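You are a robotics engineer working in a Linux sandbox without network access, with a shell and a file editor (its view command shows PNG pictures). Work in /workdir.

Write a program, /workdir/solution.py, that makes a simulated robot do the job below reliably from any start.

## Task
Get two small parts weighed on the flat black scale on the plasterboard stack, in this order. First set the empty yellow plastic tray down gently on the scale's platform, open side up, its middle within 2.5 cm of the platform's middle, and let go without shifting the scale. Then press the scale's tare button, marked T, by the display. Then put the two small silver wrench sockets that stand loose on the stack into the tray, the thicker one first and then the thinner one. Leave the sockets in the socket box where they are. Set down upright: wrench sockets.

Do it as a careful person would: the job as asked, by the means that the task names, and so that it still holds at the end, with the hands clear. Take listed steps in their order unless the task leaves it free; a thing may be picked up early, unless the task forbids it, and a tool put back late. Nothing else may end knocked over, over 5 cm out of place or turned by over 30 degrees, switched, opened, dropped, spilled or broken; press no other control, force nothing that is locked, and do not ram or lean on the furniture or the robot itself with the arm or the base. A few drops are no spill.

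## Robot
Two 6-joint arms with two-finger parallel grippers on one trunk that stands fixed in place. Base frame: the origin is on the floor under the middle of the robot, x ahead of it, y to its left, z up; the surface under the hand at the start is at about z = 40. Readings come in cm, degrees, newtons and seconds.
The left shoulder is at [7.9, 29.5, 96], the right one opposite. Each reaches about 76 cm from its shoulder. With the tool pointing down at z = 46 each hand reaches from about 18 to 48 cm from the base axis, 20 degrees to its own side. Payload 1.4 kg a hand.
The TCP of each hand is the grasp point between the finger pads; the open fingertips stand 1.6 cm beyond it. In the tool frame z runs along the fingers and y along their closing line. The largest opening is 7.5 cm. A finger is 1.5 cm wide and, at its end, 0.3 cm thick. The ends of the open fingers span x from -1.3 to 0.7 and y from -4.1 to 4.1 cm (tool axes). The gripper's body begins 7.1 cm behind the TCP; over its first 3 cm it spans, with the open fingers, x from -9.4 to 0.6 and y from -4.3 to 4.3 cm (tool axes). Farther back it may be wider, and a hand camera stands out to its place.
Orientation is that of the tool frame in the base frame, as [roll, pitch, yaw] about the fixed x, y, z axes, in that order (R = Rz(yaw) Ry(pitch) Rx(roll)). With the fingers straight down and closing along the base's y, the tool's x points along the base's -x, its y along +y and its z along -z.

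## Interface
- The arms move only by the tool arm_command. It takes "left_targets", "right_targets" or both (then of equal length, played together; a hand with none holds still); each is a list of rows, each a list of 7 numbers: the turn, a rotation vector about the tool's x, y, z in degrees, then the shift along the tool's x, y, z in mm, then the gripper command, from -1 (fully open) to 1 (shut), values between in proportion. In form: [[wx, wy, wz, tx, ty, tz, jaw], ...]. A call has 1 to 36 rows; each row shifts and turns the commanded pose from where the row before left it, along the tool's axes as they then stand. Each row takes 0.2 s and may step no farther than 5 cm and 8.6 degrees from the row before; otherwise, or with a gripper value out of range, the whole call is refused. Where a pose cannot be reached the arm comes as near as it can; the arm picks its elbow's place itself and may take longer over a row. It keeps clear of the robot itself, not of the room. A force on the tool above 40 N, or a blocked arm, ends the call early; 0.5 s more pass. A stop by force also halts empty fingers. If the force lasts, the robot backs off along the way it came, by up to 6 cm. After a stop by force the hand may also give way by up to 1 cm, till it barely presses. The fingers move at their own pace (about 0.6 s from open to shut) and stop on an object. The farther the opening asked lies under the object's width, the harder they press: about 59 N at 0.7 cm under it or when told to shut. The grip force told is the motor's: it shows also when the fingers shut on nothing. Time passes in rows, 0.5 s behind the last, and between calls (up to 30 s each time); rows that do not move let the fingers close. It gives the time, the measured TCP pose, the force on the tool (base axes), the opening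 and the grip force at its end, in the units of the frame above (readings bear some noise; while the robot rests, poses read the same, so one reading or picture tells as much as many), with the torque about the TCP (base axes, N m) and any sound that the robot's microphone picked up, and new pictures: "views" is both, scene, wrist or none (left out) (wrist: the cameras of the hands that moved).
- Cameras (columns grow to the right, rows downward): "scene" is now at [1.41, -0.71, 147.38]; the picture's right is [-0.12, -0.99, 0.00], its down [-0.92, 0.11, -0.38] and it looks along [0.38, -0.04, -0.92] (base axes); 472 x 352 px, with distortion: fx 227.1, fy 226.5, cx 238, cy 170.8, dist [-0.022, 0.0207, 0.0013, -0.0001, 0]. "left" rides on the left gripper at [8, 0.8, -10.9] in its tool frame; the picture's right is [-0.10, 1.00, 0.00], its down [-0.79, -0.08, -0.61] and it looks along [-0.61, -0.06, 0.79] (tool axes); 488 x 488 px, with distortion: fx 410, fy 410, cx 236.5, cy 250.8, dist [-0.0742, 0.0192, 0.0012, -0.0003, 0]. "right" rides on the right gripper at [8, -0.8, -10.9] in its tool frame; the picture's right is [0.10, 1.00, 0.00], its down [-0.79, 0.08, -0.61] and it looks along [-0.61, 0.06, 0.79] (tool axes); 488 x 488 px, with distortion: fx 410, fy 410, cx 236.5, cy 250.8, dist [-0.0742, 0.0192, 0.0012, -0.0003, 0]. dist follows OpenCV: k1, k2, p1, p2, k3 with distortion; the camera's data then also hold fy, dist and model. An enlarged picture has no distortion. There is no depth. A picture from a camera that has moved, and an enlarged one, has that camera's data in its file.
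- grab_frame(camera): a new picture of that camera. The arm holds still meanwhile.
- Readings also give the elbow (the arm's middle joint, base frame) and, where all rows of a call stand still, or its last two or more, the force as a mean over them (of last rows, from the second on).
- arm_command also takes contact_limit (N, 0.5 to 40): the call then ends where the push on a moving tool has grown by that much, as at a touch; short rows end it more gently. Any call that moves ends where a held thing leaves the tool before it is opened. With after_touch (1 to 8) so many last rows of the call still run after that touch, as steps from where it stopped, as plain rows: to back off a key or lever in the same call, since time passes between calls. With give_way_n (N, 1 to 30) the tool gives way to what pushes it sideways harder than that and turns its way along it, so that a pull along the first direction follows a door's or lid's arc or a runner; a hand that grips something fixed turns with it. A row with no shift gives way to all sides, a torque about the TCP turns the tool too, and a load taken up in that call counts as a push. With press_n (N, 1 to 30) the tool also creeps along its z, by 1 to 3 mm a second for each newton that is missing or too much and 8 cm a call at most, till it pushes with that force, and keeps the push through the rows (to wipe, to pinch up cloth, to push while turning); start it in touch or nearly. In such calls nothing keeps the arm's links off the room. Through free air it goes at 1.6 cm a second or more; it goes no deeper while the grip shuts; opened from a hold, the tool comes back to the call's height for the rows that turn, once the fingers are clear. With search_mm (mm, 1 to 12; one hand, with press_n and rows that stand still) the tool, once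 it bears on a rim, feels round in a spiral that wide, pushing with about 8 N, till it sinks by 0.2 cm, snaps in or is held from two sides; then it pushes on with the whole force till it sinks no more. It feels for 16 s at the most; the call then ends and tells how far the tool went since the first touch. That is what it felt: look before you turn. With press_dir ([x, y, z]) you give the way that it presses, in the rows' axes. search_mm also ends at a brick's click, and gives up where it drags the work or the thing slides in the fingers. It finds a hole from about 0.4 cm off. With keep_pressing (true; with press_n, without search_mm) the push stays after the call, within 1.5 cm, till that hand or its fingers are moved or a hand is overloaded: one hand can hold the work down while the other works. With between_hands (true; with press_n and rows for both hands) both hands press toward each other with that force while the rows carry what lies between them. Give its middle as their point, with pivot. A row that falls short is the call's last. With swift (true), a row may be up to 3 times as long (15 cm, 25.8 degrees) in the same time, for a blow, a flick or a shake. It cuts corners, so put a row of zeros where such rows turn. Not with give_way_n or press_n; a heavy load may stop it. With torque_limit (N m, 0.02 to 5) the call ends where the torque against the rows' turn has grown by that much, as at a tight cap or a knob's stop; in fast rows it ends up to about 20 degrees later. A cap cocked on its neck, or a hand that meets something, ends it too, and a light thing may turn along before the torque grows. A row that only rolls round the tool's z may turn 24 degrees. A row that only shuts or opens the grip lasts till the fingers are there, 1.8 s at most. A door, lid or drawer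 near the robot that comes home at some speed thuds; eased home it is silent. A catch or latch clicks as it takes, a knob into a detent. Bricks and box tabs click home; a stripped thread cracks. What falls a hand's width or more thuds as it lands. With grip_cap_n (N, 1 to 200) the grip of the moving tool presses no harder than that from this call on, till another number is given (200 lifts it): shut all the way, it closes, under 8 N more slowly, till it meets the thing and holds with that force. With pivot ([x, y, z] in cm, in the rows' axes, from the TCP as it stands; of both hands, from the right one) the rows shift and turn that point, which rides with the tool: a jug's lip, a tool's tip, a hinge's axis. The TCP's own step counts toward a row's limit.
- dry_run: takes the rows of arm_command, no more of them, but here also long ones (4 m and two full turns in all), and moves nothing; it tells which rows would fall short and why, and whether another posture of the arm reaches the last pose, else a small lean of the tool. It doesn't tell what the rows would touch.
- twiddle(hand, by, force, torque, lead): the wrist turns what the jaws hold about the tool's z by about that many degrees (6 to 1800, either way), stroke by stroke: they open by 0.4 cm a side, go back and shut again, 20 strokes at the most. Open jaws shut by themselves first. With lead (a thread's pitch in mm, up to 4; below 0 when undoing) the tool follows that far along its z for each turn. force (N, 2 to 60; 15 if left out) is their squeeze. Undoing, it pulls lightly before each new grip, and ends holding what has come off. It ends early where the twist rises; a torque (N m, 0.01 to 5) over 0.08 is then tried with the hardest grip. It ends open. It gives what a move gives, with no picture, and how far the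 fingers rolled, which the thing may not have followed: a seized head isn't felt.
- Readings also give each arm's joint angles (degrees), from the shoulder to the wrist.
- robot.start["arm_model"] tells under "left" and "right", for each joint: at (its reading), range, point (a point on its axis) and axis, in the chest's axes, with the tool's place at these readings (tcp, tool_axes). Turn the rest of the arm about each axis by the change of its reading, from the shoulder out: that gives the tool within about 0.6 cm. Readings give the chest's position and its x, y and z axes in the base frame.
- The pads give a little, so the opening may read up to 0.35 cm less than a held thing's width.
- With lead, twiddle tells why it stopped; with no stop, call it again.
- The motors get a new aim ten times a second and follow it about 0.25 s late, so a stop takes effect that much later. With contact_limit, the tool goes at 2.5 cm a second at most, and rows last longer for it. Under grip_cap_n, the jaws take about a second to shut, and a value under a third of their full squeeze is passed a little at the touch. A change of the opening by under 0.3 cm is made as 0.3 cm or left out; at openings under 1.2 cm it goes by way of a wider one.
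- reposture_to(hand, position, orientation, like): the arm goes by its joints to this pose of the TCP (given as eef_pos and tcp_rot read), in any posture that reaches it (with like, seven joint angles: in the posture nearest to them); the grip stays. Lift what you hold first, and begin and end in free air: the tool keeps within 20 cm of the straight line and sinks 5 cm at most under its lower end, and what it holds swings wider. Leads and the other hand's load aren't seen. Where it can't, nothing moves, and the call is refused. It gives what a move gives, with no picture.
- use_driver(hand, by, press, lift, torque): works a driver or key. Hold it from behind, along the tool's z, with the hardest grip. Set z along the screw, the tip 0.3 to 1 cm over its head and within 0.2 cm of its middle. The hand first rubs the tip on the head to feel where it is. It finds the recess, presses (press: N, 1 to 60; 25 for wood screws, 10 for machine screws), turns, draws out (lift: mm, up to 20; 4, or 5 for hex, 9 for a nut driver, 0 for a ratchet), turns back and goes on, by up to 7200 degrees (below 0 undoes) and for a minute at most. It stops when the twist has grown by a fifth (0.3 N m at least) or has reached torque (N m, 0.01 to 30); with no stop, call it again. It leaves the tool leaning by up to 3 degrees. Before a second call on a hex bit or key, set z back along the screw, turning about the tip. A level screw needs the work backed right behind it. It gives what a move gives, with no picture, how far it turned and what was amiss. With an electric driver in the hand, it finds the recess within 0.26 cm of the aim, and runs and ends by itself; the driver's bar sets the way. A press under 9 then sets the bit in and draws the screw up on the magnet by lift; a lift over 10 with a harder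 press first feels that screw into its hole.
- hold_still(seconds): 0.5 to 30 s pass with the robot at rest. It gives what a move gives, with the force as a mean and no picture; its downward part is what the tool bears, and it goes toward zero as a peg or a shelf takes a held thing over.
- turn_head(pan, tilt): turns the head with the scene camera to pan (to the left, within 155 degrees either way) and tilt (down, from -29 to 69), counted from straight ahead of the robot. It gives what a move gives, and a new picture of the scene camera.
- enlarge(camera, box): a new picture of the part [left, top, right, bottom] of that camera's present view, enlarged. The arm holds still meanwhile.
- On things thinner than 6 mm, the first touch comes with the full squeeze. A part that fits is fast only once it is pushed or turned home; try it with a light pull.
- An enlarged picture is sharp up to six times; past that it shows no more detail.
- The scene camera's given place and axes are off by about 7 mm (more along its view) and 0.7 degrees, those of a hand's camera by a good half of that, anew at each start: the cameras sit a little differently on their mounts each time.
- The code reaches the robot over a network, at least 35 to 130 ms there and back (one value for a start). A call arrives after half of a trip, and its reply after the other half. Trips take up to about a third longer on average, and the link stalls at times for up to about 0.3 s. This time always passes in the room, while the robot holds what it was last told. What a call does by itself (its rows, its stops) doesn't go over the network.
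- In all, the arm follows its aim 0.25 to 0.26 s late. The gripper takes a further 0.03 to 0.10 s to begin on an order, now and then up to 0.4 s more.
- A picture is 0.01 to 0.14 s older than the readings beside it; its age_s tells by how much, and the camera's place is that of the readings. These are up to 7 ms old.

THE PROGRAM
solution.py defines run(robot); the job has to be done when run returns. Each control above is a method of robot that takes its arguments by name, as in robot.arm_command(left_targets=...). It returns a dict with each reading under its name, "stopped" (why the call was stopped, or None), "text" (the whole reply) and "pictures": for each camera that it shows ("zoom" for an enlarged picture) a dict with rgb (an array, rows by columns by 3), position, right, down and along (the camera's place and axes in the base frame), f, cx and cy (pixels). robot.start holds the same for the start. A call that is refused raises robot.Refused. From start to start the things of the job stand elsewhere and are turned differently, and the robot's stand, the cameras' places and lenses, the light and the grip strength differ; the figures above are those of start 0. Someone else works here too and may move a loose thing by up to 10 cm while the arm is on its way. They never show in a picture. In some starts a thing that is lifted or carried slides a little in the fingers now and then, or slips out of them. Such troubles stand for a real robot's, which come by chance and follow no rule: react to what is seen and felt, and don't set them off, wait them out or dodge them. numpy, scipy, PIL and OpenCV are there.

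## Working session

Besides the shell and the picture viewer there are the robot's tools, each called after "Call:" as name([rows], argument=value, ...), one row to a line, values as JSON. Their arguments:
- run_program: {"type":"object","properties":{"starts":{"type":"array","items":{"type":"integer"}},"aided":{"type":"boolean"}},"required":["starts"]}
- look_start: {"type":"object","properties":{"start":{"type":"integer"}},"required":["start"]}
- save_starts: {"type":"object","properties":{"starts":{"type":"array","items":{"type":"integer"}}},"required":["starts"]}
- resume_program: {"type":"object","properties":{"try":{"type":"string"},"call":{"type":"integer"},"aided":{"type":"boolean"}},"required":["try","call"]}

Start 0 reads:
time: 0.0
left_eef_pos: [39.89, 19.28, 71.88]
left_tcp_rot: [179.8, 0.6, -180.0]
left_force: [-0.2, 1.1, 0.6]
left_moment: [0.03, -0.01, -0.02]
left_grip_width: 7.5
left_gripper_force: 0.0
left_joint angles: [15.8, 47.9, 0.0, 100.5, 31.0, 90.4, 15.8]
left_elbow: [26.8, 24.1, 113.69]
right_eef_pos: [36.93, -13.68, 63.69]
right_tcp_rot: [179.7, -0.4, 180.0]
right_force: [-0.5, -0.3, 0.0]
right_moment: [0.01, -0.02, 0.01]
right_grip_width: 7.5
right_gripper_force: 0.1
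right_joint angles: [24.6, 61.2, 0.0, 99.2, 19.9, 89.6, 24.6]
right_elbow: [28.79, -19.5, 108.7]
chest position: [-0.02, -0.0, 96.01]
chest axes: [[1.0, 0.0, 0.0], [0.0, 1.0, 0.0], [0.0, 0.0, 1.0]]
head pan, tilt: [-6.7, 67.6]
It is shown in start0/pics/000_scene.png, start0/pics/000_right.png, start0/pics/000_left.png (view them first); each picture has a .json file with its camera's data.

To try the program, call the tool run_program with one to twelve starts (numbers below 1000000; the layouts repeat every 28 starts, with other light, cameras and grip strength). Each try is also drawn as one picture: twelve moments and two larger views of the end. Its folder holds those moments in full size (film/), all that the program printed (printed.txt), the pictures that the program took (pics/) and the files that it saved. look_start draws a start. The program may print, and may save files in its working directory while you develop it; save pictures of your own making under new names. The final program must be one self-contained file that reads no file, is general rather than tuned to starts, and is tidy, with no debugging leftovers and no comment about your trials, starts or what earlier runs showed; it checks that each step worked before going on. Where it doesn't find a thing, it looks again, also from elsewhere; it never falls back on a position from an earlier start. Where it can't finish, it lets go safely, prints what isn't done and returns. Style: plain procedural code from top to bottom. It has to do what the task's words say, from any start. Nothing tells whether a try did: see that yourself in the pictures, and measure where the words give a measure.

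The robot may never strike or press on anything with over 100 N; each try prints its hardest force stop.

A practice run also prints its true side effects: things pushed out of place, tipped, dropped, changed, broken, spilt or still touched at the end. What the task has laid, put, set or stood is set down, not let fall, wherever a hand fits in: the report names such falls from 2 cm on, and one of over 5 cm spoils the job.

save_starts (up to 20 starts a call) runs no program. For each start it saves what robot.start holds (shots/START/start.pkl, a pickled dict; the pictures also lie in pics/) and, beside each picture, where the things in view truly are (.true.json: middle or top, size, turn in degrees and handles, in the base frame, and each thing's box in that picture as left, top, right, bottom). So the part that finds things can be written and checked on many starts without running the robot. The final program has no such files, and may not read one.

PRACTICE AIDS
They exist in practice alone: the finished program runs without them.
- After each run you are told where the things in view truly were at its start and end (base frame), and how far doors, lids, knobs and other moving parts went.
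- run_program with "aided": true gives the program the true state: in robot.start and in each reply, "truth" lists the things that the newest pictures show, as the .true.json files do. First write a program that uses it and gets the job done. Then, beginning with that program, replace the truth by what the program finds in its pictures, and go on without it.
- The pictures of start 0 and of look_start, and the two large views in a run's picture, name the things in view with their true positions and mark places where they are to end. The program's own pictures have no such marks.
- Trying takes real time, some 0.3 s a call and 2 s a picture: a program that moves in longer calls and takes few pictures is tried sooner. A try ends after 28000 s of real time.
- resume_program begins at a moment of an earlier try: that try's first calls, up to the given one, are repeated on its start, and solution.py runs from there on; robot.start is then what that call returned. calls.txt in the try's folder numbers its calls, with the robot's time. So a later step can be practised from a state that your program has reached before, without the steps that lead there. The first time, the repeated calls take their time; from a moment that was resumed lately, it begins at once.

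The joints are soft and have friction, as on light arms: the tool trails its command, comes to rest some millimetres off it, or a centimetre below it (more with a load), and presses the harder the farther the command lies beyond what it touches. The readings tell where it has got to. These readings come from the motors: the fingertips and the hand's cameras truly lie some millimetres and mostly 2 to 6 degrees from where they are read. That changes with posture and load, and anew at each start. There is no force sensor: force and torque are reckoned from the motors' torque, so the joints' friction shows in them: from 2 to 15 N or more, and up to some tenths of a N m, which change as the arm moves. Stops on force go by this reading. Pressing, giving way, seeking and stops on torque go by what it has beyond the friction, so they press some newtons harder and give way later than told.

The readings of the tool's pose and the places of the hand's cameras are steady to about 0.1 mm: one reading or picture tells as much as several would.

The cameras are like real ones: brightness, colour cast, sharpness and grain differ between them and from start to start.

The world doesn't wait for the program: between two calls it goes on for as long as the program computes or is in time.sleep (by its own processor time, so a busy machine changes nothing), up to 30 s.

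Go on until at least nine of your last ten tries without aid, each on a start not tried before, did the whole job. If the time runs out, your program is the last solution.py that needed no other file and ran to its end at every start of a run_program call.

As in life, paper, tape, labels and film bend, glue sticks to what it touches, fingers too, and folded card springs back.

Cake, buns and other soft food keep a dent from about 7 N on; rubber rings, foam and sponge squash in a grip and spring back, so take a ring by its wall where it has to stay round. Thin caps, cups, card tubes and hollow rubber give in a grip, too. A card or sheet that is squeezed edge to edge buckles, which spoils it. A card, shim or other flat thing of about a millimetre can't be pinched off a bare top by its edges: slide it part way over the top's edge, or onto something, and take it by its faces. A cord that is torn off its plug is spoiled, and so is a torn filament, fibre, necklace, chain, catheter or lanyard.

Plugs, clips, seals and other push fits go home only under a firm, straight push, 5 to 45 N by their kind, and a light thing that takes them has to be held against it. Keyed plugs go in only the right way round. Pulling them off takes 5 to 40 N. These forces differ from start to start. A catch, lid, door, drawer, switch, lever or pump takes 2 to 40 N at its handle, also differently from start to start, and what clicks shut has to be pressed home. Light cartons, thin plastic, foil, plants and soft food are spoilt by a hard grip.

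```bash
cd /workdir; ls -laR . | head -50; cat start0/pics/*.json; nproc; free -g; python3 -c "import cv2, scipy, numpy; print(cv2.__version__, scipy.__version__, numpy.__version__)"; pip list 2>/dev/null
```

```text
.:
total 16
drwxr-xr-x  4 agent agent 4096 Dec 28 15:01 .
drwxr-xr-x 22 root  root  4096 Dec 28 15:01 ..
drwxr-xr-x  2 agent agent 4096 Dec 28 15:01 pics
drwxr-xr-x  3 agent agent 4096 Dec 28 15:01 start0

./pics:
total 8
drwxr-xr-x 2 agent agent 4096 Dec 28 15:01 .
drwxr-xr-x 4 agent agent 4096 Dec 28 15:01 ..

./start0:
total 12
drwxr-xr-x 3 agent agent 4096 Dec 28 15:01 .
drwxr-xr-x 4 agent agent 4096 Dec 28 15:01 ..
drwxr-xr-x 2 agent agent 4096 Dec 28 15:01 pics

./start0/pics:
total 784
drwxr-xr-x 2 agent agent   4096 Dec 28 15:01 .
drwxr-xr-x 3 agent agent   4096 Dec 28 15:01 ..
-rw-r--r-- 1 agent agent    270 Jan  1  1970 000_left.json
-rw-r--r-- 1 agent agent 262954 Jan  1  1970 000_left.png
-rw-r--r-- 1 agent agent    274 Jan  1  1970 000_right.json
-rw-r--r-- 1 agent agent 241350 Jan  1  1970 000_right.png
-rw-r--r-- 1 agent agent    274 Jan  1  1970 000_scene.json
-rw-r--r-- 1 agent agent 273298 Jan  1  1970 000_scene.png
{"position": [31.75, 20.06, 82.8], "right": [0.0981, 0.9952, 0.005], "down": [0.7801, -0.08, 0.6205], "along": [0.6179, -0.057, -0.7842], "f": 410.0, "cx": 236.5, "cy": 250.8, "fy": 410.0, "dist": [-0.0742, 0.0192, 0.0012, -0.0003, 0], "model": "radial", "age_s": 0.022}{"position": [29.04, -14.55, 74.7], "right": [-0.0973, 0.9952, 0.0057], "down": [0.7908, 0.0739, 0.6076], "along": [0.6043, 0.0637, -0.7942], "f": 410.0, "cx": 236.5, "cy": 250.8, "fy": 410.0, "dist": [-0.0742, 0.0192, 0.0012, -0.0003, 0], "model": "radial", "age_s": 0.025}{"position": [1.41, -0.71, 147.38], "right": [-0.1175, -0.9931, 0.0], "down": [-0.9181, 0.1086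, -0.3812], "along": [0.3786, -0.0448, -0.9245], "f": 227.1, "cx": 238.0, "cy": 170.8, "fy": 226.5, "dist": [-0.022, 0.0207, 0.0013, -0.0001, 0], "model": "radial", "age_s": 0.037}2
               total        used        free      shared  buff/cache   available
Mem:               3           0           3           0           0           3
Swap:              0           0           0
4.12.0 1.16.1 2.3.5
```

View /workdir/start0/pics/000_scene.png

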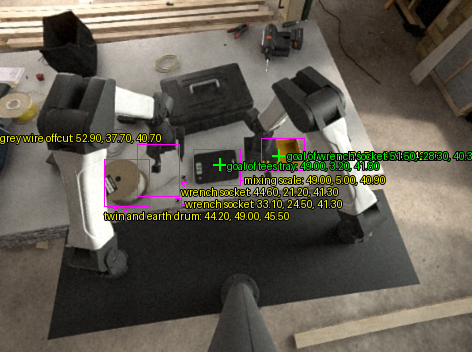

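View /workdir/start0/pics/000_right.png

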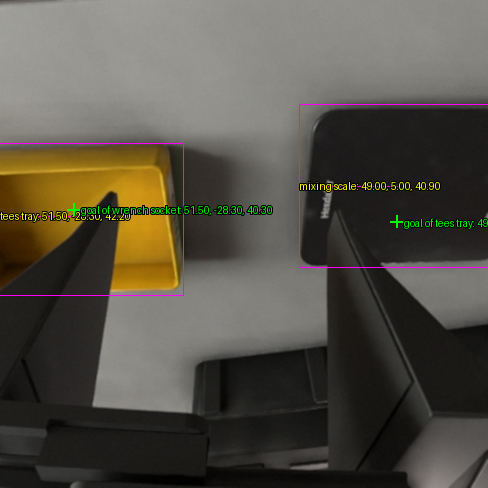

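View /workdir/start0/pics/000_left.png

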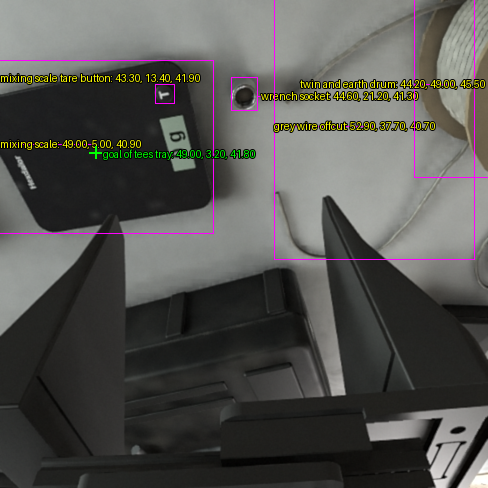

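Call:
save_starts(starts=[0,1,2,3,4,5,6,7,8,9,10,11,12,13,14,15,16,17,18,19])

```text
shots/0: start.pkl, pics/000_scene.true.json, pics/000_right.true.json, pics/000_left.true.json
shots/1: start.pkl, pics/000_scene.true.json, pics/000_right.true.json, pics/000_left.true.json
shots/2: start.pkl, pics/000_scene.true.json, pics/000_right.true.json, pics/000_left.true.json
shots/3: start.pkl, pics/000_scene.true.json, pics/000_right.true.json, pics/000_left.true.json
shots/4: start.pkl, pics/000_scene.true.json, pics/000_right.true.json, pics/000_left.true.json
shots/5: start.pkl, pics/000_scene.true.json, pics/000_right.true.json, pics/000_left.true.json
shots/6: start.pkl, pics/000_scene.true.json, pics/000_right.true.json, pics/000_left.true.json
shots/7: start.pkl, pics/000_scene.true.json, pics/000_right.true.json, pics/000_left.true.json
shots/8: start.pkl, pics/000_scene.true.json, pics/000_right.true.json, pics/000_left.true.json
shots/9: start.pkl, pics/000_scene.true.json, pics/000_right.true.json, pics/000_left.true.json
shots/10: start.pkl, pics/000_scene.true.json, pics/000_right.true.json, pics/000_left.true.json
shots/11: start.pkl, pics/000_scene.true.json, pics/000_right.true.json, pics/000_left.true.json
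shots/12: start.pkl, pics/000_scene.true.json, pics/000_right.true.json, pics/000_left.true.json
shots/13: start.pkl, pics/000_scene.true.json, pics/000_right.true.json, pics/000_left.true.json
shots/14: start.pkl, pics/000_scene.true.json, pics/000_right.true.json, pics/000_left.true.json
shots/15: start.pkl, pics/000_scene.true.json, pics/000_right.true.json, pics/000_left.true.json
shots/16: start.pkl, pics/000_scene.true.json, pics/000_right.true.json, pics/000_left.true.json
shots/17: start.pkl, pics/000_scene.true.json, pics/000_right.true.json, pics/000_left.true.json
shots/18: start.pkl, pics/000_scene.true.json, pics/000_right.true.json, pics/000_left.true.json
shots/19: start.pkl, pics/000_scene.true.json, pics/000_right.true.json, pics/000_left.true.json
```

Call:
save_starts(starts=[20,21,22,23,24,25,26,27,28,29,30,31,32,33,34,35,36,37,38,39])

```text
shots/20: start.pkl, pics/000_scene.true.json, pics/000_right.true.json, pics/000_left.true.json
shots/21: start.pkl, pics/000_scene.true.json, pics/000_right.true.json, pics/000_left.true.json
shots/22: start.pkl, pics/000_scene.true.json, pics/000_right.true.json, pics/000_left.true.json
shots/23: start.pkl, pics/000_scene.true.json, pics/000_right.true.json, pics/000_left.true.json
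shots/24: start.pkl, pics/000_scene.true.json, pics/000_right.true.json, pics/000_left.true.json
shots/25: start.pkl, pics/000_scene.true.json, pics/000_right.true.json, pics/000_left.true.json
shots/26: start.pkl, pics/000_scene.true.json, pics/000_right.true.json, pics/000_left.true.json
shots/27: start.pkl, pics/000_scene.true.json, pics/000_right.true.json, pics/000_left.true.json
shots/28: start.pkl, pics/000_scene.true.json, pics/000_right.true.json, pics/000_left.true.json
shots/29: start.pkl, pics/000_scene.true.json, pics/000_right.true.json, pics/000_left.true.json
shots/30: start.pkl, pics/000_scene.true.json, pics/000_right.true.json, pics/000_left.true.json
shots/31: start.pkl, pics/000_scene.true.json, pics/000_right.true.json, pics/000_left.true.json
shots/32: start.pkl, pics/000_scene.true.json, pics/000_right.true.json, pics/000_left.true.json
shots/33: start.pkl, pics/000_scene.true.json, pics/000_right.true.json, pics/000_left.true.json
shots/34: start.pkl, pics/000_scene.true.json, pics/000_right.true.json, pics/000_left.true.json
shots/35: start.pkl, pics/000_scene.true.json, pics/000_right.true.json, pics/000_left.true.json
shots/36: start.pkl, pics/000_scene.true.json, pics/000_right.true.json, pics/000_left.true.json
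shots/37: start.pkl, pics/000_scene.true.json, pics/000_right.true.json, pics/000_left.true.json
shots/38: start.pkl, pics/000_scene.true.json, pics/000_right.true.json, pics/000_left.true.json
shots/39: start.pkl, pics/000_scene.true.json, pics/000_right.true.json, pics/000_left.true.json
```

```bash
cd /workdir; ls -R shots/0; cat shots/0/pics/000_scene.true.json; echo; cat shots/0/pics/000_left.true.json; echo; python3 -c "
import pickle
d=pickle.load(open('shots/0/start.pkl','rb'))
for k,v in d.items():
    if k=='pictures':
        for c,p in v.items(): print(c,{a:(b.shape if hasattr(b,'shape') and b.ndim>1 else b) for a,b in p.items()})
    else: print(k,':',v)
"
```

```text
shots/0:
pics
start.pkl

shots/0/pics:
000_left.json
000_left.png
000_left.true.json
000_right.json
000_right.png
000_right.true.json
000_scene.json
000_scene.png
000_scene.true.json
{"time_s": 0.0, "things": [{"name": "tees tray", "centre": [51.5, -28.3, 42.2], "size": [14.0, 20.0, 4.5], "yaw": -178.0, "tilt": 0, "foot_top_z": [40.0, 44.5], "box": [261, 138, 304, 170]}, {"name": "mixing scale pan", "top": [49.0, 3.2, 41.8], "size": [14.6, 14.0], "yaw": -178.0}, {"name": "mixing scale tare button", "centre": [43.3, 13.4, 41.9], "handles": [[43.3, 13.4, 42.1]], "moves": "slides", "axis": [0.0, 0.0, -1.0], "now": -0.0, "shut_open": [0.0, 0.2]}, {"name": "wrench socket", "centre": [44.6, 21.2, 41.3], "size": [2.6, 2.6, 2.6], "yaw": -104.0, "tilt": 0, "foot_top_z": [40.0, 42.6], "box": [181, 175, 187, 182]}, {"name": "tees tray", "top": [51.5, -28.3, 40.3], "size": [12.8, 18.8], "yaw": -178.0}, {"name": "wrench socket", "centre": [33.1, 24.5, 41.3], "size": [2.3, 2.3, 2.6], "yaw": 109.0, "tilt": 0, "foot_top_z": [40.0, 42.6], "box": [175, 198, 181, 205]}, {"name": "mixing scale", "centre": [49.0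, 5.0, 40.9], "size": [17.0, 22.0, 1.8], "yaw": -178.0, "tilt": 0, "foot_top_z": [40.0, 41.8], "box": [193, 149, 240, 185]}, {"name": "grey wire offcut", "centre": [52.9, 37.7, 40.7], "corners": [[64.9, 25.1, 40.3], [69.0, 35.0, 40.3], [42.1, 51.0, 40.5], [39.7, 37.2, 41.4]], "top_z": 41.4, "box": [137, 144, 179, 196]}, {"name": "twin and earth drum", "centre": [44.2, 49.0, 45.5], "size": [20.0, 20.0, 11.0], "yaw": -150.0, "tilt": 0, "foot_top_z": [40.0, 51.0], "box": [104, 159, 149, 206]}]}
{"time_s": 0.0, "things": [{"name": "tees tray", "centre": [51.5, -28.3, 42.2], "size": [14.0, 20.0, 4.5], "yaw": -178.0, "tilt": 0, "foot_top_z": [40.0, 44.5]}, {"name": "mixing scale pan", "top": [49.0, 3.2, 41.8], "size": [14.6, 14.0], "yaw": -178.0}, {"name": "mixing scale tare button", "centre": [43.3, 13.4, 41.9], "handles": [[43.3, 13.4, 42.1]], "moves": "slides", "axis": [0.0, 0.0, -1.0], "now": -0.0, "shut_open": [0.0, 0.2], "box": [155, 84, 174, 103]}, {"name": "wrench socket", "centre": [44.6, 21.2, 41.3], "size": [2.6, 2.6, 2.6], "yaw": -104.0, "tilt": 0, "foot_top_z": [40.0, 42.6], "box": [231, 77, 257, 110]}, {"name": "tees tray", "top": [51.5, -28.3, 40.3], "size": [12.8, 18.8], "yaw": -178.0}, {"name": "wrench socket", "centre": [33.1, 24.5, 41.3], "size": [2.3, 2.3, 2.6], "yaw": 109.0, "tilt": 0, "foot_top_z": [40.0, 42.6]}, {"name": "mixing scale", "centre": [49.0, 5.0, 40.9], "size": [17.0, 22.0, 1.8], "yaw": -178.0, "tilt": 0, "foot_top_z": [40.0, 41.8], "box": [-23, 60, 213, 233]}, {"name": "grey wire offcut", "centre": [52.9, 37.7, 40.7], "corners": [[64.9, 25.1, 40.3], [69.0, 35.0, 40.3], [42.1, 51.0, 40.5], [39.7, 37.2, 41.4]], "top_z": 41.4, "box": [274, -8, 474, 259]}, {"name": "twin and earth drum", "centre": [44.2, 49.0, 45.5], "size": [20.0, 20.0, 11.0],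 "yaw": -150.0, "tilt": 0, "foot_top_z": [40.0, 51.0], "box": [414, -5, 495, 177]}]}
stopped : None
text : time: 0.0
left_eef_pos: [39.89, 19.28, 71.88]
left_tcp_rot: [179.8, 0.6, -180.0]
left_force: [-0.2, 1.1, 0.6]
left_moment: [0.03, -0.01, -0.02]
left_grip_width: 7.5
left_gripper_force: 0.0
left_joint angles: [15.8, 47.9, 0.0, 100.5, 31.0, 90.4, 15.8]
left_elbow: [26.8, 24.1, 113.69]
right_eef_pos: [36.93, -13.68, 63.69]
right_tcp_rot: [179.7, -0.4, 180.0]
right_force: [-0.5, -0.3, 0.0]
right_moment: [0.01, -0.02, 0.01]
right_grip_width: 7.5
right_gripper_force: 0.1
right_joint angles: [24.6, 61.2, 0.0, 99.2, 19.9, 89.6, 24.6]
right_elbow: [28.79, -19.5, 108.7]
chest position: [-0.02, -0.0, 96.01]
chest axes: [[1.0, 0.0, 0.0], [0.0, 1.0, 0.0], [0.0, 0.0, 1.0]]
head pan, tilt: [-6.7, 67.6]
time : 0.0
left_eef_pos : [39.89, 19.28, 71.88]
left_tcp_rot : [179.8, 0.6, -180.0]
left_force : [-0.2, 1.1, 0.6]
left_moment : [0.03, -0.01, -0.02]
left_grip_width : 7.5
left_gripper_force : 0.0
left_joint angles : [15.8, 47.9, 0.0, 100.5, 31.0, 90.4, 15.8]
left_elbow : [26.8, 24.1, 113.69]
right_eef_pos : [36.93, -13.68, 63.69]
right_tcp_rot : [179.7, -0.4, 180.0]
right_force : [-0.5, -0.3, 0.0]
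right_moment : [0.01, -0.02, 0.01]
right_grip_width : 7.5
right_gripper_force : 0.1
right_joint angles : [24.6, 61.2, 0.0, 99.2, 19.9, 89.6, 24.6]
right_elbow : [28.79, -19.5, 108.7]
chest position : [-0.02, -0.0, 96.01]
chest axes : [[1.0, 0.0, 0.0], [0.0, 1.0, 0.0], [0.0, 0.0, 1.0]]
head pan, tilt : [-6.7, 67.6]
scene {'position': array([  1.41,  -0.71, 147.38]), 'right': array([-0.1175, -0.9931,  0.    ]), 'down': array([-0.9181,  0.1086, -0.3812]), 'along': array([ 0.3786, -0.0448, -0.9245]), 'f': 227.1, 'cx': 238.0, 'cy': 170.8, 'fy': 226.5, 'dist': array([-0.022 ,  0.0207,  0.0013, -0.0001,  0.    ]), 'model': 'radial', 'age_s': 0.037, 'rgb': (352, 472, 3)}
right {'position': array([ 29.04, -14.55,  74.7 ]), 'right': array([-0.0973,  0.9952,  0.0057]), 'down': array([0.7908, 0.0739, 0.6076]), 'along': array([ 0.6043,  0.0637, -0.7942]), 'f': 410.0, 'cx': 236.5, 'cy': 250.8, 'fy': 410.0, 'dist': array([-0.0742,  0.0192,  0.0012, -0.0003,  0.    ]), 'model': 'radial', 'age_s': 0.025, 'rgb': (488, 488, 3)}
left {'position': array([31.75, 20.06, 82.8 ]), 'right': array([0.0981, 0.9952, 0.005 ]), 'down': array([ 0.7801, -0.08  ,  0.6205]), 'along': array([ 0.6179, -0.057 , -0.7842]), 'f': 410.0, 'cx': 236.5, 'cy': 250.8, 'fy': 410.0, 'dist': array([-0.0742,  0.0192,  0.0012, -0.0003,  0.    ]), 'model': 'radial', 'age_s': 0.022, 'rgb': (488, 488, 3)}
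arm_model : {'left': {'at': [15.8, 47.92, 0.0, 100.51, 31.04, 90.37, 15.77], 'range': [[-148.0, 173.0], [-88.0, 118.0], [0.0, 0.0], [2.0, 175.0], [-88.0, 88.0], [2.0, 178.0], [-118.0, 118.0]], 'point': [[6.0, 30.0, -4.09], [7.92, 29.45, 0.0], [7.92, 29.45, 0.0], [26.78, 24.12, 17.69], [44.04, 19.23, -0.04], [47.9, 18.14, -7.41], [44.14, 19.23, -10.97]], 'axis': [[0.0, 0.0, -1.0], [0.2724, 0.9622, 0.0], [0.0, 0.0, 0.0], [0.2724, 0.9622, 0.0], [0.2724, 0.9622, 0.0], [0.9622, -0.2723, 0.0092], [-0.0106, -0.0037, 0.9999]], 'slides': [False, False, False, False, False, False, False], 'tcp': [39.88, 19.28, -24.12], 'tool_axes': [[-0.9999, 0.0005, -0.0106], [0.0005, 1.0, 0.0038], [0.0106, 0.0037, -0.9999]]}, 'right': {'at': [24.61, 61.17, 0.0, 99.16, 19.9, 89.58, 24.59], 'range': [[-148.0, 173.0], [-88.0, 118.0], [0.0, 0.0], [2.0, 175.0], [-88.0, 88.0], [2.0, 178.0], [-118.0, 118.0]], 'point': [[6.0, -30.0, -4.09], [7.82, -29.16, 0.0], [7.82, -29.16, 0.0], [28.84, -19.53, 12.73], [41.48, -13.75, -8.32], [45.04, -12.12, -15.74], [41.43, -13.75, -19.25]], 'axis': [[0.0, 0.0, 1.0], [-0.4164, 0.9092, 0.0], [0.0, 0.0, 0.0], [-0.4164, 0.9092, 0.0], [-0.4164, 0.9092, 0.0], [-0.9092, -0.4164, 0.004], [-0.0067, 0.005, -1.0]], 'slides': [False, False, False, False, False, False, False], 'tcp': [36.94, -13.68, -32.32], 'tool_axes': [[-1.0, -0.0004, 0.0067], [-0.0003, 1.0, 0.005], [-0.0067, 0.005, -1.0]]}}
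```

```bash
cd /workdir; cat > tab.py <<'E'
import pickle,json,sys
import numpy as np
for s in range(40):
    d=pickle.load(open(f'shots/{s}/start.pkl','rb'))
    t=json.load(open(f'shots/{s}/pics/000_scene.true.json'))['things']
    print('==',s,'L',d['left_eef_pos'],d['left_tcp_rot'],'R',d['right_eef_pos'],d['right_tcp_rot'],'head',d['head pan, tilt'],'chest',d['chest position'])
    for x in t:
        if 'tray' in x['name'] and 'top' in x: continue
        print('    ',x['name'],x.get('centre',x.get('top')),x.get('size'),x.get('yaw'),x.get('foot_top_z'))
E
python3 tab.py > tab.txt; head -150 tab.txt
```

```text
== 0 L [39.89, 19.28, 71.88] [179.8, 0.6, -180.0] R [36.93, -13.68, 63.69] [179.7, -0.4, 180.0] head [-6.7, 67.6] chest [-0.02, -0.0, 96.01]
     tees tray [51.5, -28.3, 42.2] [14.0, 20.0, 4.5] -178.0 [40.0, 44.5]
     mixing scale pan [49.0, 3.2, 41.8] [14.6, 14.0] -178.0 None
     mixing scale tare button [43.3, 13.4, 41.9] None None None
     wrench socket [44.6, 21.2, 41.3] [2.6, 2.6, 2.6] -104.0 [40.0, 42.6]
     wrench socket [33.1, 24.5, 41.3] [2.3, 2.3, 2.6] 109.0 [40.0, 42.6]
     mixing scale [49.0, 5.0, 40.9] [17.0, 22.0, 1.8] -178.0 [40.0, 41.8]
     grey wire offcut [52.9, 37.7, 40.7] None None None
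     twin and earth drum [44.2, 49.0, 45.5] [20.0, 20.0, 11.0] -150.0 [40.0, 51.0]
== 1 L [42.56, 20.88, 63.07] [179.8, 0.7, -180.0] R [38.63, -7.91, 72.73] [179.3, 0.1, -179.8] head [-5.2, 65.9] chest [-0.0, 0.02, 96.0]
     tees tray [51.7, -17.8, 42.2] [14.0, 20.0, 4.5] -178.0 [40.0, 44.5]
     mixing scale pan [49.0, 8.2, 41.8] [14.6, 14.0] -178.0 None
     mixing scale tare button [43.3, 18.4, 41.9] None None None
     wrench socket [43.8, 24.4, 41.3] [2.6, 2.6, 2.6] 157.0 [40.0, 42.6]
     wrench socket [34.3, 23.5, 41.3] [2.3, 2.3, 2.6] -162.0 [40.0, 42.6]
     mixing scale [49.0, 10.0, 40.9] [17.0, 22.0, 1.8] -178.0 [40.0, 41.8]
     grey wire offcut [52.9, 42.7, 40.7] None None None
     twin and earth drum [44.2, 54.0, 45.5] [20.0, 20.0, 11.0] -150.0 [40.0, 51.0]
== 2 L [40.22, 16.17, 72.82] [179.9, 0.7, 179.9] R [41.04, -14.31, 70.88] [179.7, -0.2, -179.9] head [15.2, 68.8] chest [-0.0, 0.01, 96.03]
     tees tray [48.7, -23.5, 42.2] [14.0, 20.0, 4.5] -178.0 [40.0, 44.5]
     mixing scale pan [44.1, 3.2, 41.8] [14.6, 14.0] -178.0 None
     mixing scale tare button [38.3, 13.4, 41.9] None None None
     wrench socket [42.0, 19.0, 41.3] [2.6, 2.6, 2.6] 180.0 [40.0, 42.6]
     mixing scale [44.0, 5.0, 40.9] [17.0, 22.0, 1.8] -178.0 [40.0, 41.8]
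     grey wire offcut [47.9, 37.7, 40.7] None None None
     twin and earth drum [39.2, 49.0, 45.5] [20.0, 20.0, 11.0] -150.0 [40.0, 51.0]
== 3 L [43.41, 26.3, 67.53] [179.6, 0.6, 179.8] R [41.73, -10.77, 70.76] [179.5, 0.0, -179.8] head [-2.3, 68.8] chest [0.01, 0.0, 96.0]
     tees tray [46.9, -25.3, 42.2] [14.0, 20.0, 4.5] -178.0 [40.0, 44.5]
     mixing scale pan [44.1, 3.2, 41.8] [14.6, 14.0] -178.0 None
     mixing scale tare button [38.3, 13.4, 41.9] None None None
     wrench socket [42.0, 19.0, 41.3] [2.6, 2.6, 2.6] 180.0 [40.0, 42.6]
     wrench socket [30.5, 28.7, 41.3] [2.3, 2.3, 2.6] 170.0 [40.0, 42.6]
     grey wire offcut [47.9, 37.7, 40.7] None None None
     twin and earth drum [39.2, 49.0, 45.5] [20.0, 20.0, 11.0] -150.0 [40.0, 51.0]
     mixing scale [44.0, 5.0, 40.9] [17.0, 22.0, 1.8] -178.0 [40.0, 41.8]
== 4 L [37.26, 14.6, 65.59] [180.0, 1.2, 180.0] R [41.83, -12.56, 72.67] [179.5, -0.1, 180.0] head [4.9, 68.8] chest [0.01, -0.01, 95.99]
     tees tray [49.9, -19.2, 42.2] [14.0, 20.0, 4.5] -178.0 [40.0, 44.5]
     mixing scale pan [44.1, 3.2, 41.8] [14.6, 14.0] -178.0 None
     mixing scale tare button [38.3, 13.4, 41.9] None None None
     wrench socket [44.2, 21.4, 41.3] [2.6, 2.6, 2.6] 57.0 [40.0, 42.6]
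     wrench socket [28.9, 21.5, 41.3] [2.3, 2.3, 2.6] 101.0 [40.0, 42.6]
     mixing scale [44.0, 5.0, 40.9] [17.0, 22.0, 1.8] -178.0 [40.0, 41.8]
     grey wire offcut [47.9, 37.7, 40.7] None None None
     twin and earth drum [39.2, 49.0, 45.5] [20.0, 20.0, 11.0] -150.0 [40.0, 51.0]
== 5 L [38.99, 7.87, 66.64] [-179.8, 0.7, 179.8] R [29.75, -56.33, 64.47] [-179.1, 0.0, 179.8] head [-20.7, 68.8] chest [0.01, 0.01, 96.03]
     tees tray [55.3, -32.9, 42.2] [14.0, 20.0, 4.5] -178.0 [40.0, 44.5]
     mixing scale pan [49.0, -1.8, 41.8] [14.6, 14.0] -178.0 None
     mixing scale tare button [43.3, 8.4, 41.9] None None None
     wrench socket [47.0, 14.0, 41.3] [2.6, 2.6, 2.6] 180.0 [40.0, 42.6]
     wrench socket [35.5, 23.3, 41.3] [2.3, 2.3, 2.6] -15.0 [40.0, 42.6]
     mixing scale [49.0, 0.0, 40.9] [17.0, 22.0, 1.8] -178.0 [40.0, 41.8]
     battery pack [53.4, -62.9, 43.8] [7.6, 11.6, 5.7] -176.0 [40.0, 47.7]
     grey wire offcut [52.9, 32.7, 40.7] None None None
     twin and earth drum [44.2, 44.0, 45.5] [20.0, 20.0, 11.0] -150.0 [40.0, 51.0]
     angle grinder [69.3, -61.3, 46.0] [12.0, 8.0, 26.0] -176.0 [39.8, 52.3]
== 6 L [41.67, 17.73, 64.0] [179.9, 1.0, 179.9] R [31.67, -53.49, 67.04] [179.8, -1.2, 179.9] head [8.2, 56.7] chest [0.0, -0.01, 96.0]
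     tees tray [57.3, -25.1, 42.2] [14.0, 20.0, 4.5] -178.0 [40.0, 44.5]
     mixing scale pan [49.1, 3.2, 41.8] [14.6, 14.0] -178.0 None
     mixing scale tare button [43.3, 13.4, 41.9] None None None
     wrench socket [47.0, 19.0, 41.3] [2.6, 2.6, 2.6] 180.0 [40.0, 42.6]
     wrench socket [36.4, 17.5, 41.3] [2.3, 2.3, 2.6] 16.0 [40.0, 42.6]
     mixing scale [49.0, 5.0, 40.9] [17.0, 22.0, 1.8] -178.0 [40.0, 41.8]
     battery pack [53.4, -57.9, 43.8] [7.6, 11.6, 5.7] -176.0 [40.0, 47.7]
     grey wire offcut [52.9, 37.7, 40.7] None None None
     twin and earth drum [44.2, 49.0, 45.5] [20.0, 20.0, 11.0] -150.0 [40.0, 51.0]
     angle grinder [69.3, -56.3, 46.0] [12.0, 8.0, 26.0] -176.0 [39.8, 52.3]
== 7 L [37.76, 12.45, 67.33] [-179.9, 0.7, 179.9] R [32.17, -52.87, 70.09] [179.9, -1.0, 179.8] head [-14.7, 57.4] chest [-0.0, -0.01, 96.0]
     tees tray [54.5, -23.9, 42.2] [14.0, 20.0, 4.5] -178.0 [40.0, 44.5]
     mixing scale pan [49.0, 3.2, 41.8] [14.6, 14.0] -178.0 None
     mixing scale tare button [43.3, 13.4, 41.9] None None None
     wrench socket [47.3, 21.0, 41.3] [2.6, 2.6, 2.6] -40.0 [40.0, 42.6]
     wrench socket [34.9, 18.7, 41.3] [2.3, 2.3, 2.6] 2.0 [40.0, 42.6]
     mixing scale [49.0, 5.0, 40.9] [17.0, 22.0, 1.8] -178.0 [40.0, 41.8]
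     battery pack [53.4, -57.9, 43.8] [7.6, 11.6, 5.7] -176.0 [40.0, 47.7]
     grey wire offcut [52.9, 37.7, 40.7] None None None
     twin and earth drum [44.2, 49.0, 45.5] [20.0, 20.0, 11.0] -150.0 [40.0, 51.0]
== 8 L [35.8, 22.88, 70.97] [179.9, 0.9, -180.0] R [34.68, -49.87, 69.65] [179.8, -0.9, 179.8] head [8.0, 68.8] chest [-0.0, 0.01, 96.0]
     tees tray [55.4, -17.9, 42.2] [14.0, 20.0, 4.5] -178.0 [40.0, 44.5]
     mixing scale pan [49.0, 8.2, 41.8] [14.6, 14.0] -178.0 None
     mixing scale tare button [43.3, 18.4, 41.9] None None None
     wrench socket [47.0, 24.0, 41.3] [2.6, 2.6, 2.6] -180.0 [40.0, 42.6]
     wrench socket [34.8, 25.4, 41.3] [2.3, 2.3, 2.6] -88.0 [40.0, 42.6]
     battery pack [53.4, -52.9, 43.8] [7.6, 11.6, 5.7] -176.0 [40.0, 47.7]
     mixing scale [49.0, 10.0, 40.9] [17.0, 22.0, 1.8] -178.0 [40.0, 41.8]
     grey wire offcut [52.9, 42.7, 40.7] None None None
     twin and earth drum [44.2, 54.0, 45.5] [20.0, 20.0, 11.0] -150.0 [40.0, 51.0]
     angle grinder [69.3, -51.3, 46.0] [12.0, 8.0, 26.0] -176.0 [39.8, 52.3]
     angle grinder switch [71.8, -51.6, 46.8] None None None
== 9 L [38.24, 11.43, 62.58] [-179.8, 1.0, 179.8] R [31.98, -54.17, 66.41] [-179.2, 0.2, 179.9] head [-12.8, 68.8] chest [-0.01, 0.01, 96.0]
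     tees tray [51.8, -27.3, 42.2] [14.0, 20.0, 4.5] -178.0 [40.0, 44.5]
     mixing scale pan [49.0, 3.2, 41.8] [14.6, 14.0] -178.0 None
     mixing scale tare button [43.3, 13.4, 41.9] None None None
     wrench socket [45.9, 20.1, 41.3] [2.6, 2.6, 2.6] -135.0 [40.0, 42.6]
     wrench socket [38.2, 20.6, 41.3] [2.3, 2.3, 2.6] -66.0 [40.0, 42.6]
     mixing scale [49.0, 5.0, 40.9] [17.0, 22.0, 1.8] -178.0 [40.0, 41.8]
     battery pack [53.4, -57.9, 43.8] [7.6, 11.6, 5.7] -176.0 [40.0, 47.7]
     grey wire offcut [52.9, 37.7, 40.7] None None None
     twin and earth drum [44.2, 49.0, 45.5] [20.0, 20.0, 11.0] -150.0 [40.0, 51.0]
     angle grinder [69.3, -56.3, 46.0] [12.0, 8.0, 26.0] -176.0 [39.8, 52.3]
     angle grinder switch [71.8, -56.6, 46.8] None None None
== 10 L [35.71, 17.29, 62.64] [179.6, 0.1, 179.9] R [44.78, -22.7, 71.46] [179.5, 0.0, 179.9] head [-8.2, 68.8] chest [0.01, -0.01, 96.0]
     tees tray [58.7, -26.8, 42.2] [14.0, 20.0, 4.5] -178.0 [40.0, 44.5]
     mixing scale pan [54.0, 3.2, 41.8] [14.6, 14.0] -178.0 None
     mixing scale tare button [48.3, 13.4, 41.9] None None None
     wrench socket [52.0, 19.0, 41.3] [2.6, 2.6, 2.6] -180.0 [40.0, 42.6]
     wrench socket [37.8, 20.0, 41.3] [2.3, 2.3, 2.6] 58.0 [40.0, 42.6]
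     mixing scale [54.0, 5.0, 40.9] [17.0, 22.0, 1.8] -178.0 [40.0, 41.8]
     grey wire offcut [57.9, 37.7, 40.7] None None None
     twin and earth drum [49.2, 49.0, 45.5] [20.0, 20.0, 11.0] -150.0 [40.0, 51.0]
== 11 L [35.43, 18.21, 72.79] [179.8, 0.8, 180.0] R [33.47, -52.19, 71.33] [-179.1, 0.2, 179.8] head [-9.3, 60.6] chest [-0.01, -0.0, 96.0]
     tees tray [56.3, -20.9, 42.2] [14.0, 20.0, 4.5] -178.0 [40.0, 44.5]
     mixing scale pan [49.0, 3.2, 41.8] [14.6, 14.0] -178.0 None
     mixing scale tare button [43.3, 13.4, 41.9] None None None
     wrench socket [47.0, 19.0, 41.3] [2.6, 2.6, 2.6] -180.0 [40.0, 42.6]
     wrench socket [36.1, 24.9, 41.3] [2.3, 2.3, 2.6] 160.0 [40.0, 42.6]
     battery pack [53.4, -57.9, 43.8] [7.6, 11.6, 5.7] -176.0 [40.0, 47.7]
     mixing scale [49.0, 5.0, 40.9] [17.0, 22.0, 1.8] -178.0 [40.0, 41.8]
     grey wire offcut [52.9, 37.7, 40.7] None None None
     twin and earth drum [44.2, 49.0, 45.5] [20.0, 20.0, 11.0] -150.0 [40.0, 51.0]
== 12 L [35.66, 17.81, 67.6] [179.9, 1.0, 179.8] R [38.2, -9.73, 68.91] [179.5, -0.1, -179.9] head [-0.6, 68.8] chest [0.0, 0.02, 95.99]
     tees tray [44.0, -18.8, 42.2] [14.0, 20.0, 4.5] -178.0 [40.0, 44.5]
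     mixing scale pan [44.1, 3.2, 41.8] [14.6, 14.0] -178.0 None
     mixing scale tare button [38.3, 13.4, 41.9] None None None
     wrench socket [37.6, 19.9, 41.3] [2.6, 2.6, 2.6] 57.0 [40.0, 42.6]
     wrench socket [29.4, 26.2, 41.3] [2.3, 2.3, 2.6] 83.0 [40.0, 42.6]
     mixing scale [44.0, 5.0, 40.9] [17.0, 22.0, 1.8] -178.0 [40.0, 41.8]
     grey wire offcut [47.9, 37.7, 40.7] None None None
     twin and earth drum [39.2, 49.0, 45.5] [20.0, 20.0, 11.0] -150.0 [40.0, 51.0]
== 13 L [39.66, 16.28, 69.75] [179.9, 0.7, 179.9] R [40.62, -16.06, 68.16] [179.4, 0.3, -179.8] head [-7.8, 68.8] chest [0.0, -0.01, 95.99]
     tees tray [53.2, -30.0, 42.2] [14.0, 20.0, 4.5] -178.0 [40.0, 44.5]
     mixing scale pan [49.0, 3.2, 41.8] [14.6, 14.0] -178.0 None
     mixing scale tare button [43.3, 13.4, 41.9] None None None
     wrench socket [47.0, 19.0, 41.3] [2.6, 2.6, 2.6] -180.0 [40.0, 42.6]
     wrench socket [33.4, 31.2, 41.3] [2.3, 2.3, 2.6] -128.0 [40.0, 42.6]
     mixing scale [49.0, 5.0, 40.9] [17.0, 22.0, 1.8] -178.0 [40.0, 41.8]
     grey wire offcut [52.9, 37.7, 40.7] None None None
     twin and earth drum [44.2, 49.0, 45.5] [20.0, 20.0, 11.0] -150.0 [40.0, 51.0]
== 14 L [38.06, 11.14, 71.82] [179.9, 0.6, 179.7] R [42.78, -17.67, 66.92] [179.7, -0.7, -179.9] head [-19.8, 66.3] chest [-0.01, 0.01, 96.02]
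     tees tray [53.9, -30.3, 42.2] [14.0, 20.0, 4.5] -178.0 [40.0, 44.5]
     mixing scale pan [49.1, 3.2, 41.8] [14.6, 14.0] -178.0 None
     mixing scale tare button [43.3, 13.4, 41.9] None None None
     wrench socket [47.0, 19.0, 41.3] [2.6, 2.6, 2.6] 180.0 [40.0, 42.6]
     wrench socket [32.2, 32.1, 41.3] [2.3, 2.3, 2.6] -21.0 [40.0, 42.6]
     mixing scale [49.0, 5.0, 40.9] [17.0, 22.0, 1.8] -178.0 [40.0, 41.8]
     grey wire offcut [52.9, 37.7, 40.7] None None None
== 15 L [41.62, 10.65, 71.19] [-179.9, 0.9, 179.9] R [45.61, -25.3, 67.25] [179.6, 0.0, -180.0] head [-20.8, 53.7] chest [0.0, -0.01, 96.0]
     tees tray [55.7, -30.9, 42.2] [14.0, 20.0, 4.5] -178.0 [40.0, 44.5]
     mixing scale pan [49.0, -1.8, 41.8] [14.6, 14.0] -178.0 None
     mixing scale tare button [43.3, 8.4, 41.9] None None None
     wrench socket [53.4, 14.2, 41.3] [2.6, 2.6, 2.6] -164.0 [40.0, 42.6]
```

```bash
cd /workdir; mkdir -p v; cat > mont.py <<'E'
import pickle,sys,cv2
import numpy as np
def mont(ims,cols):
    h=max(i.shape[0] for i in ims);w=max(i.shape[1] for i in ims)
    rows=(len(ims)+cols-1)//cols
    o=np.zeros((rows*h,cols*w,3),np.uint8)
    for k,i in enumerate(ims):
        o[k//cols*h:k//cols*h+i.shape[0],k%cols*w:k%cols*w+i.shape[1]]=i
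    return o
if __name__=='__main__':
  for g in range(4):
    ims=[]
    for s in range(g*9,g*9+9):
        d=pickle.load(open(f'shots/{s}/start.pkl','rb'))
        im=d['pictures']['scene']['rgb'][:,:,::-1].copy()
        im=cv2.resize(im,None,fx=1.4,fy=1.4,interpolation=cv2.INTER_CUBIC)
        cv2.putText(im,str(s),(5,25),0,0.8,(0,255,255),2)
        ims.append(im)
    cv2.imwrite(f'v/m{g}.png',mont(ims,3))
E
python3 mont.py
```

```text
(no output)
```

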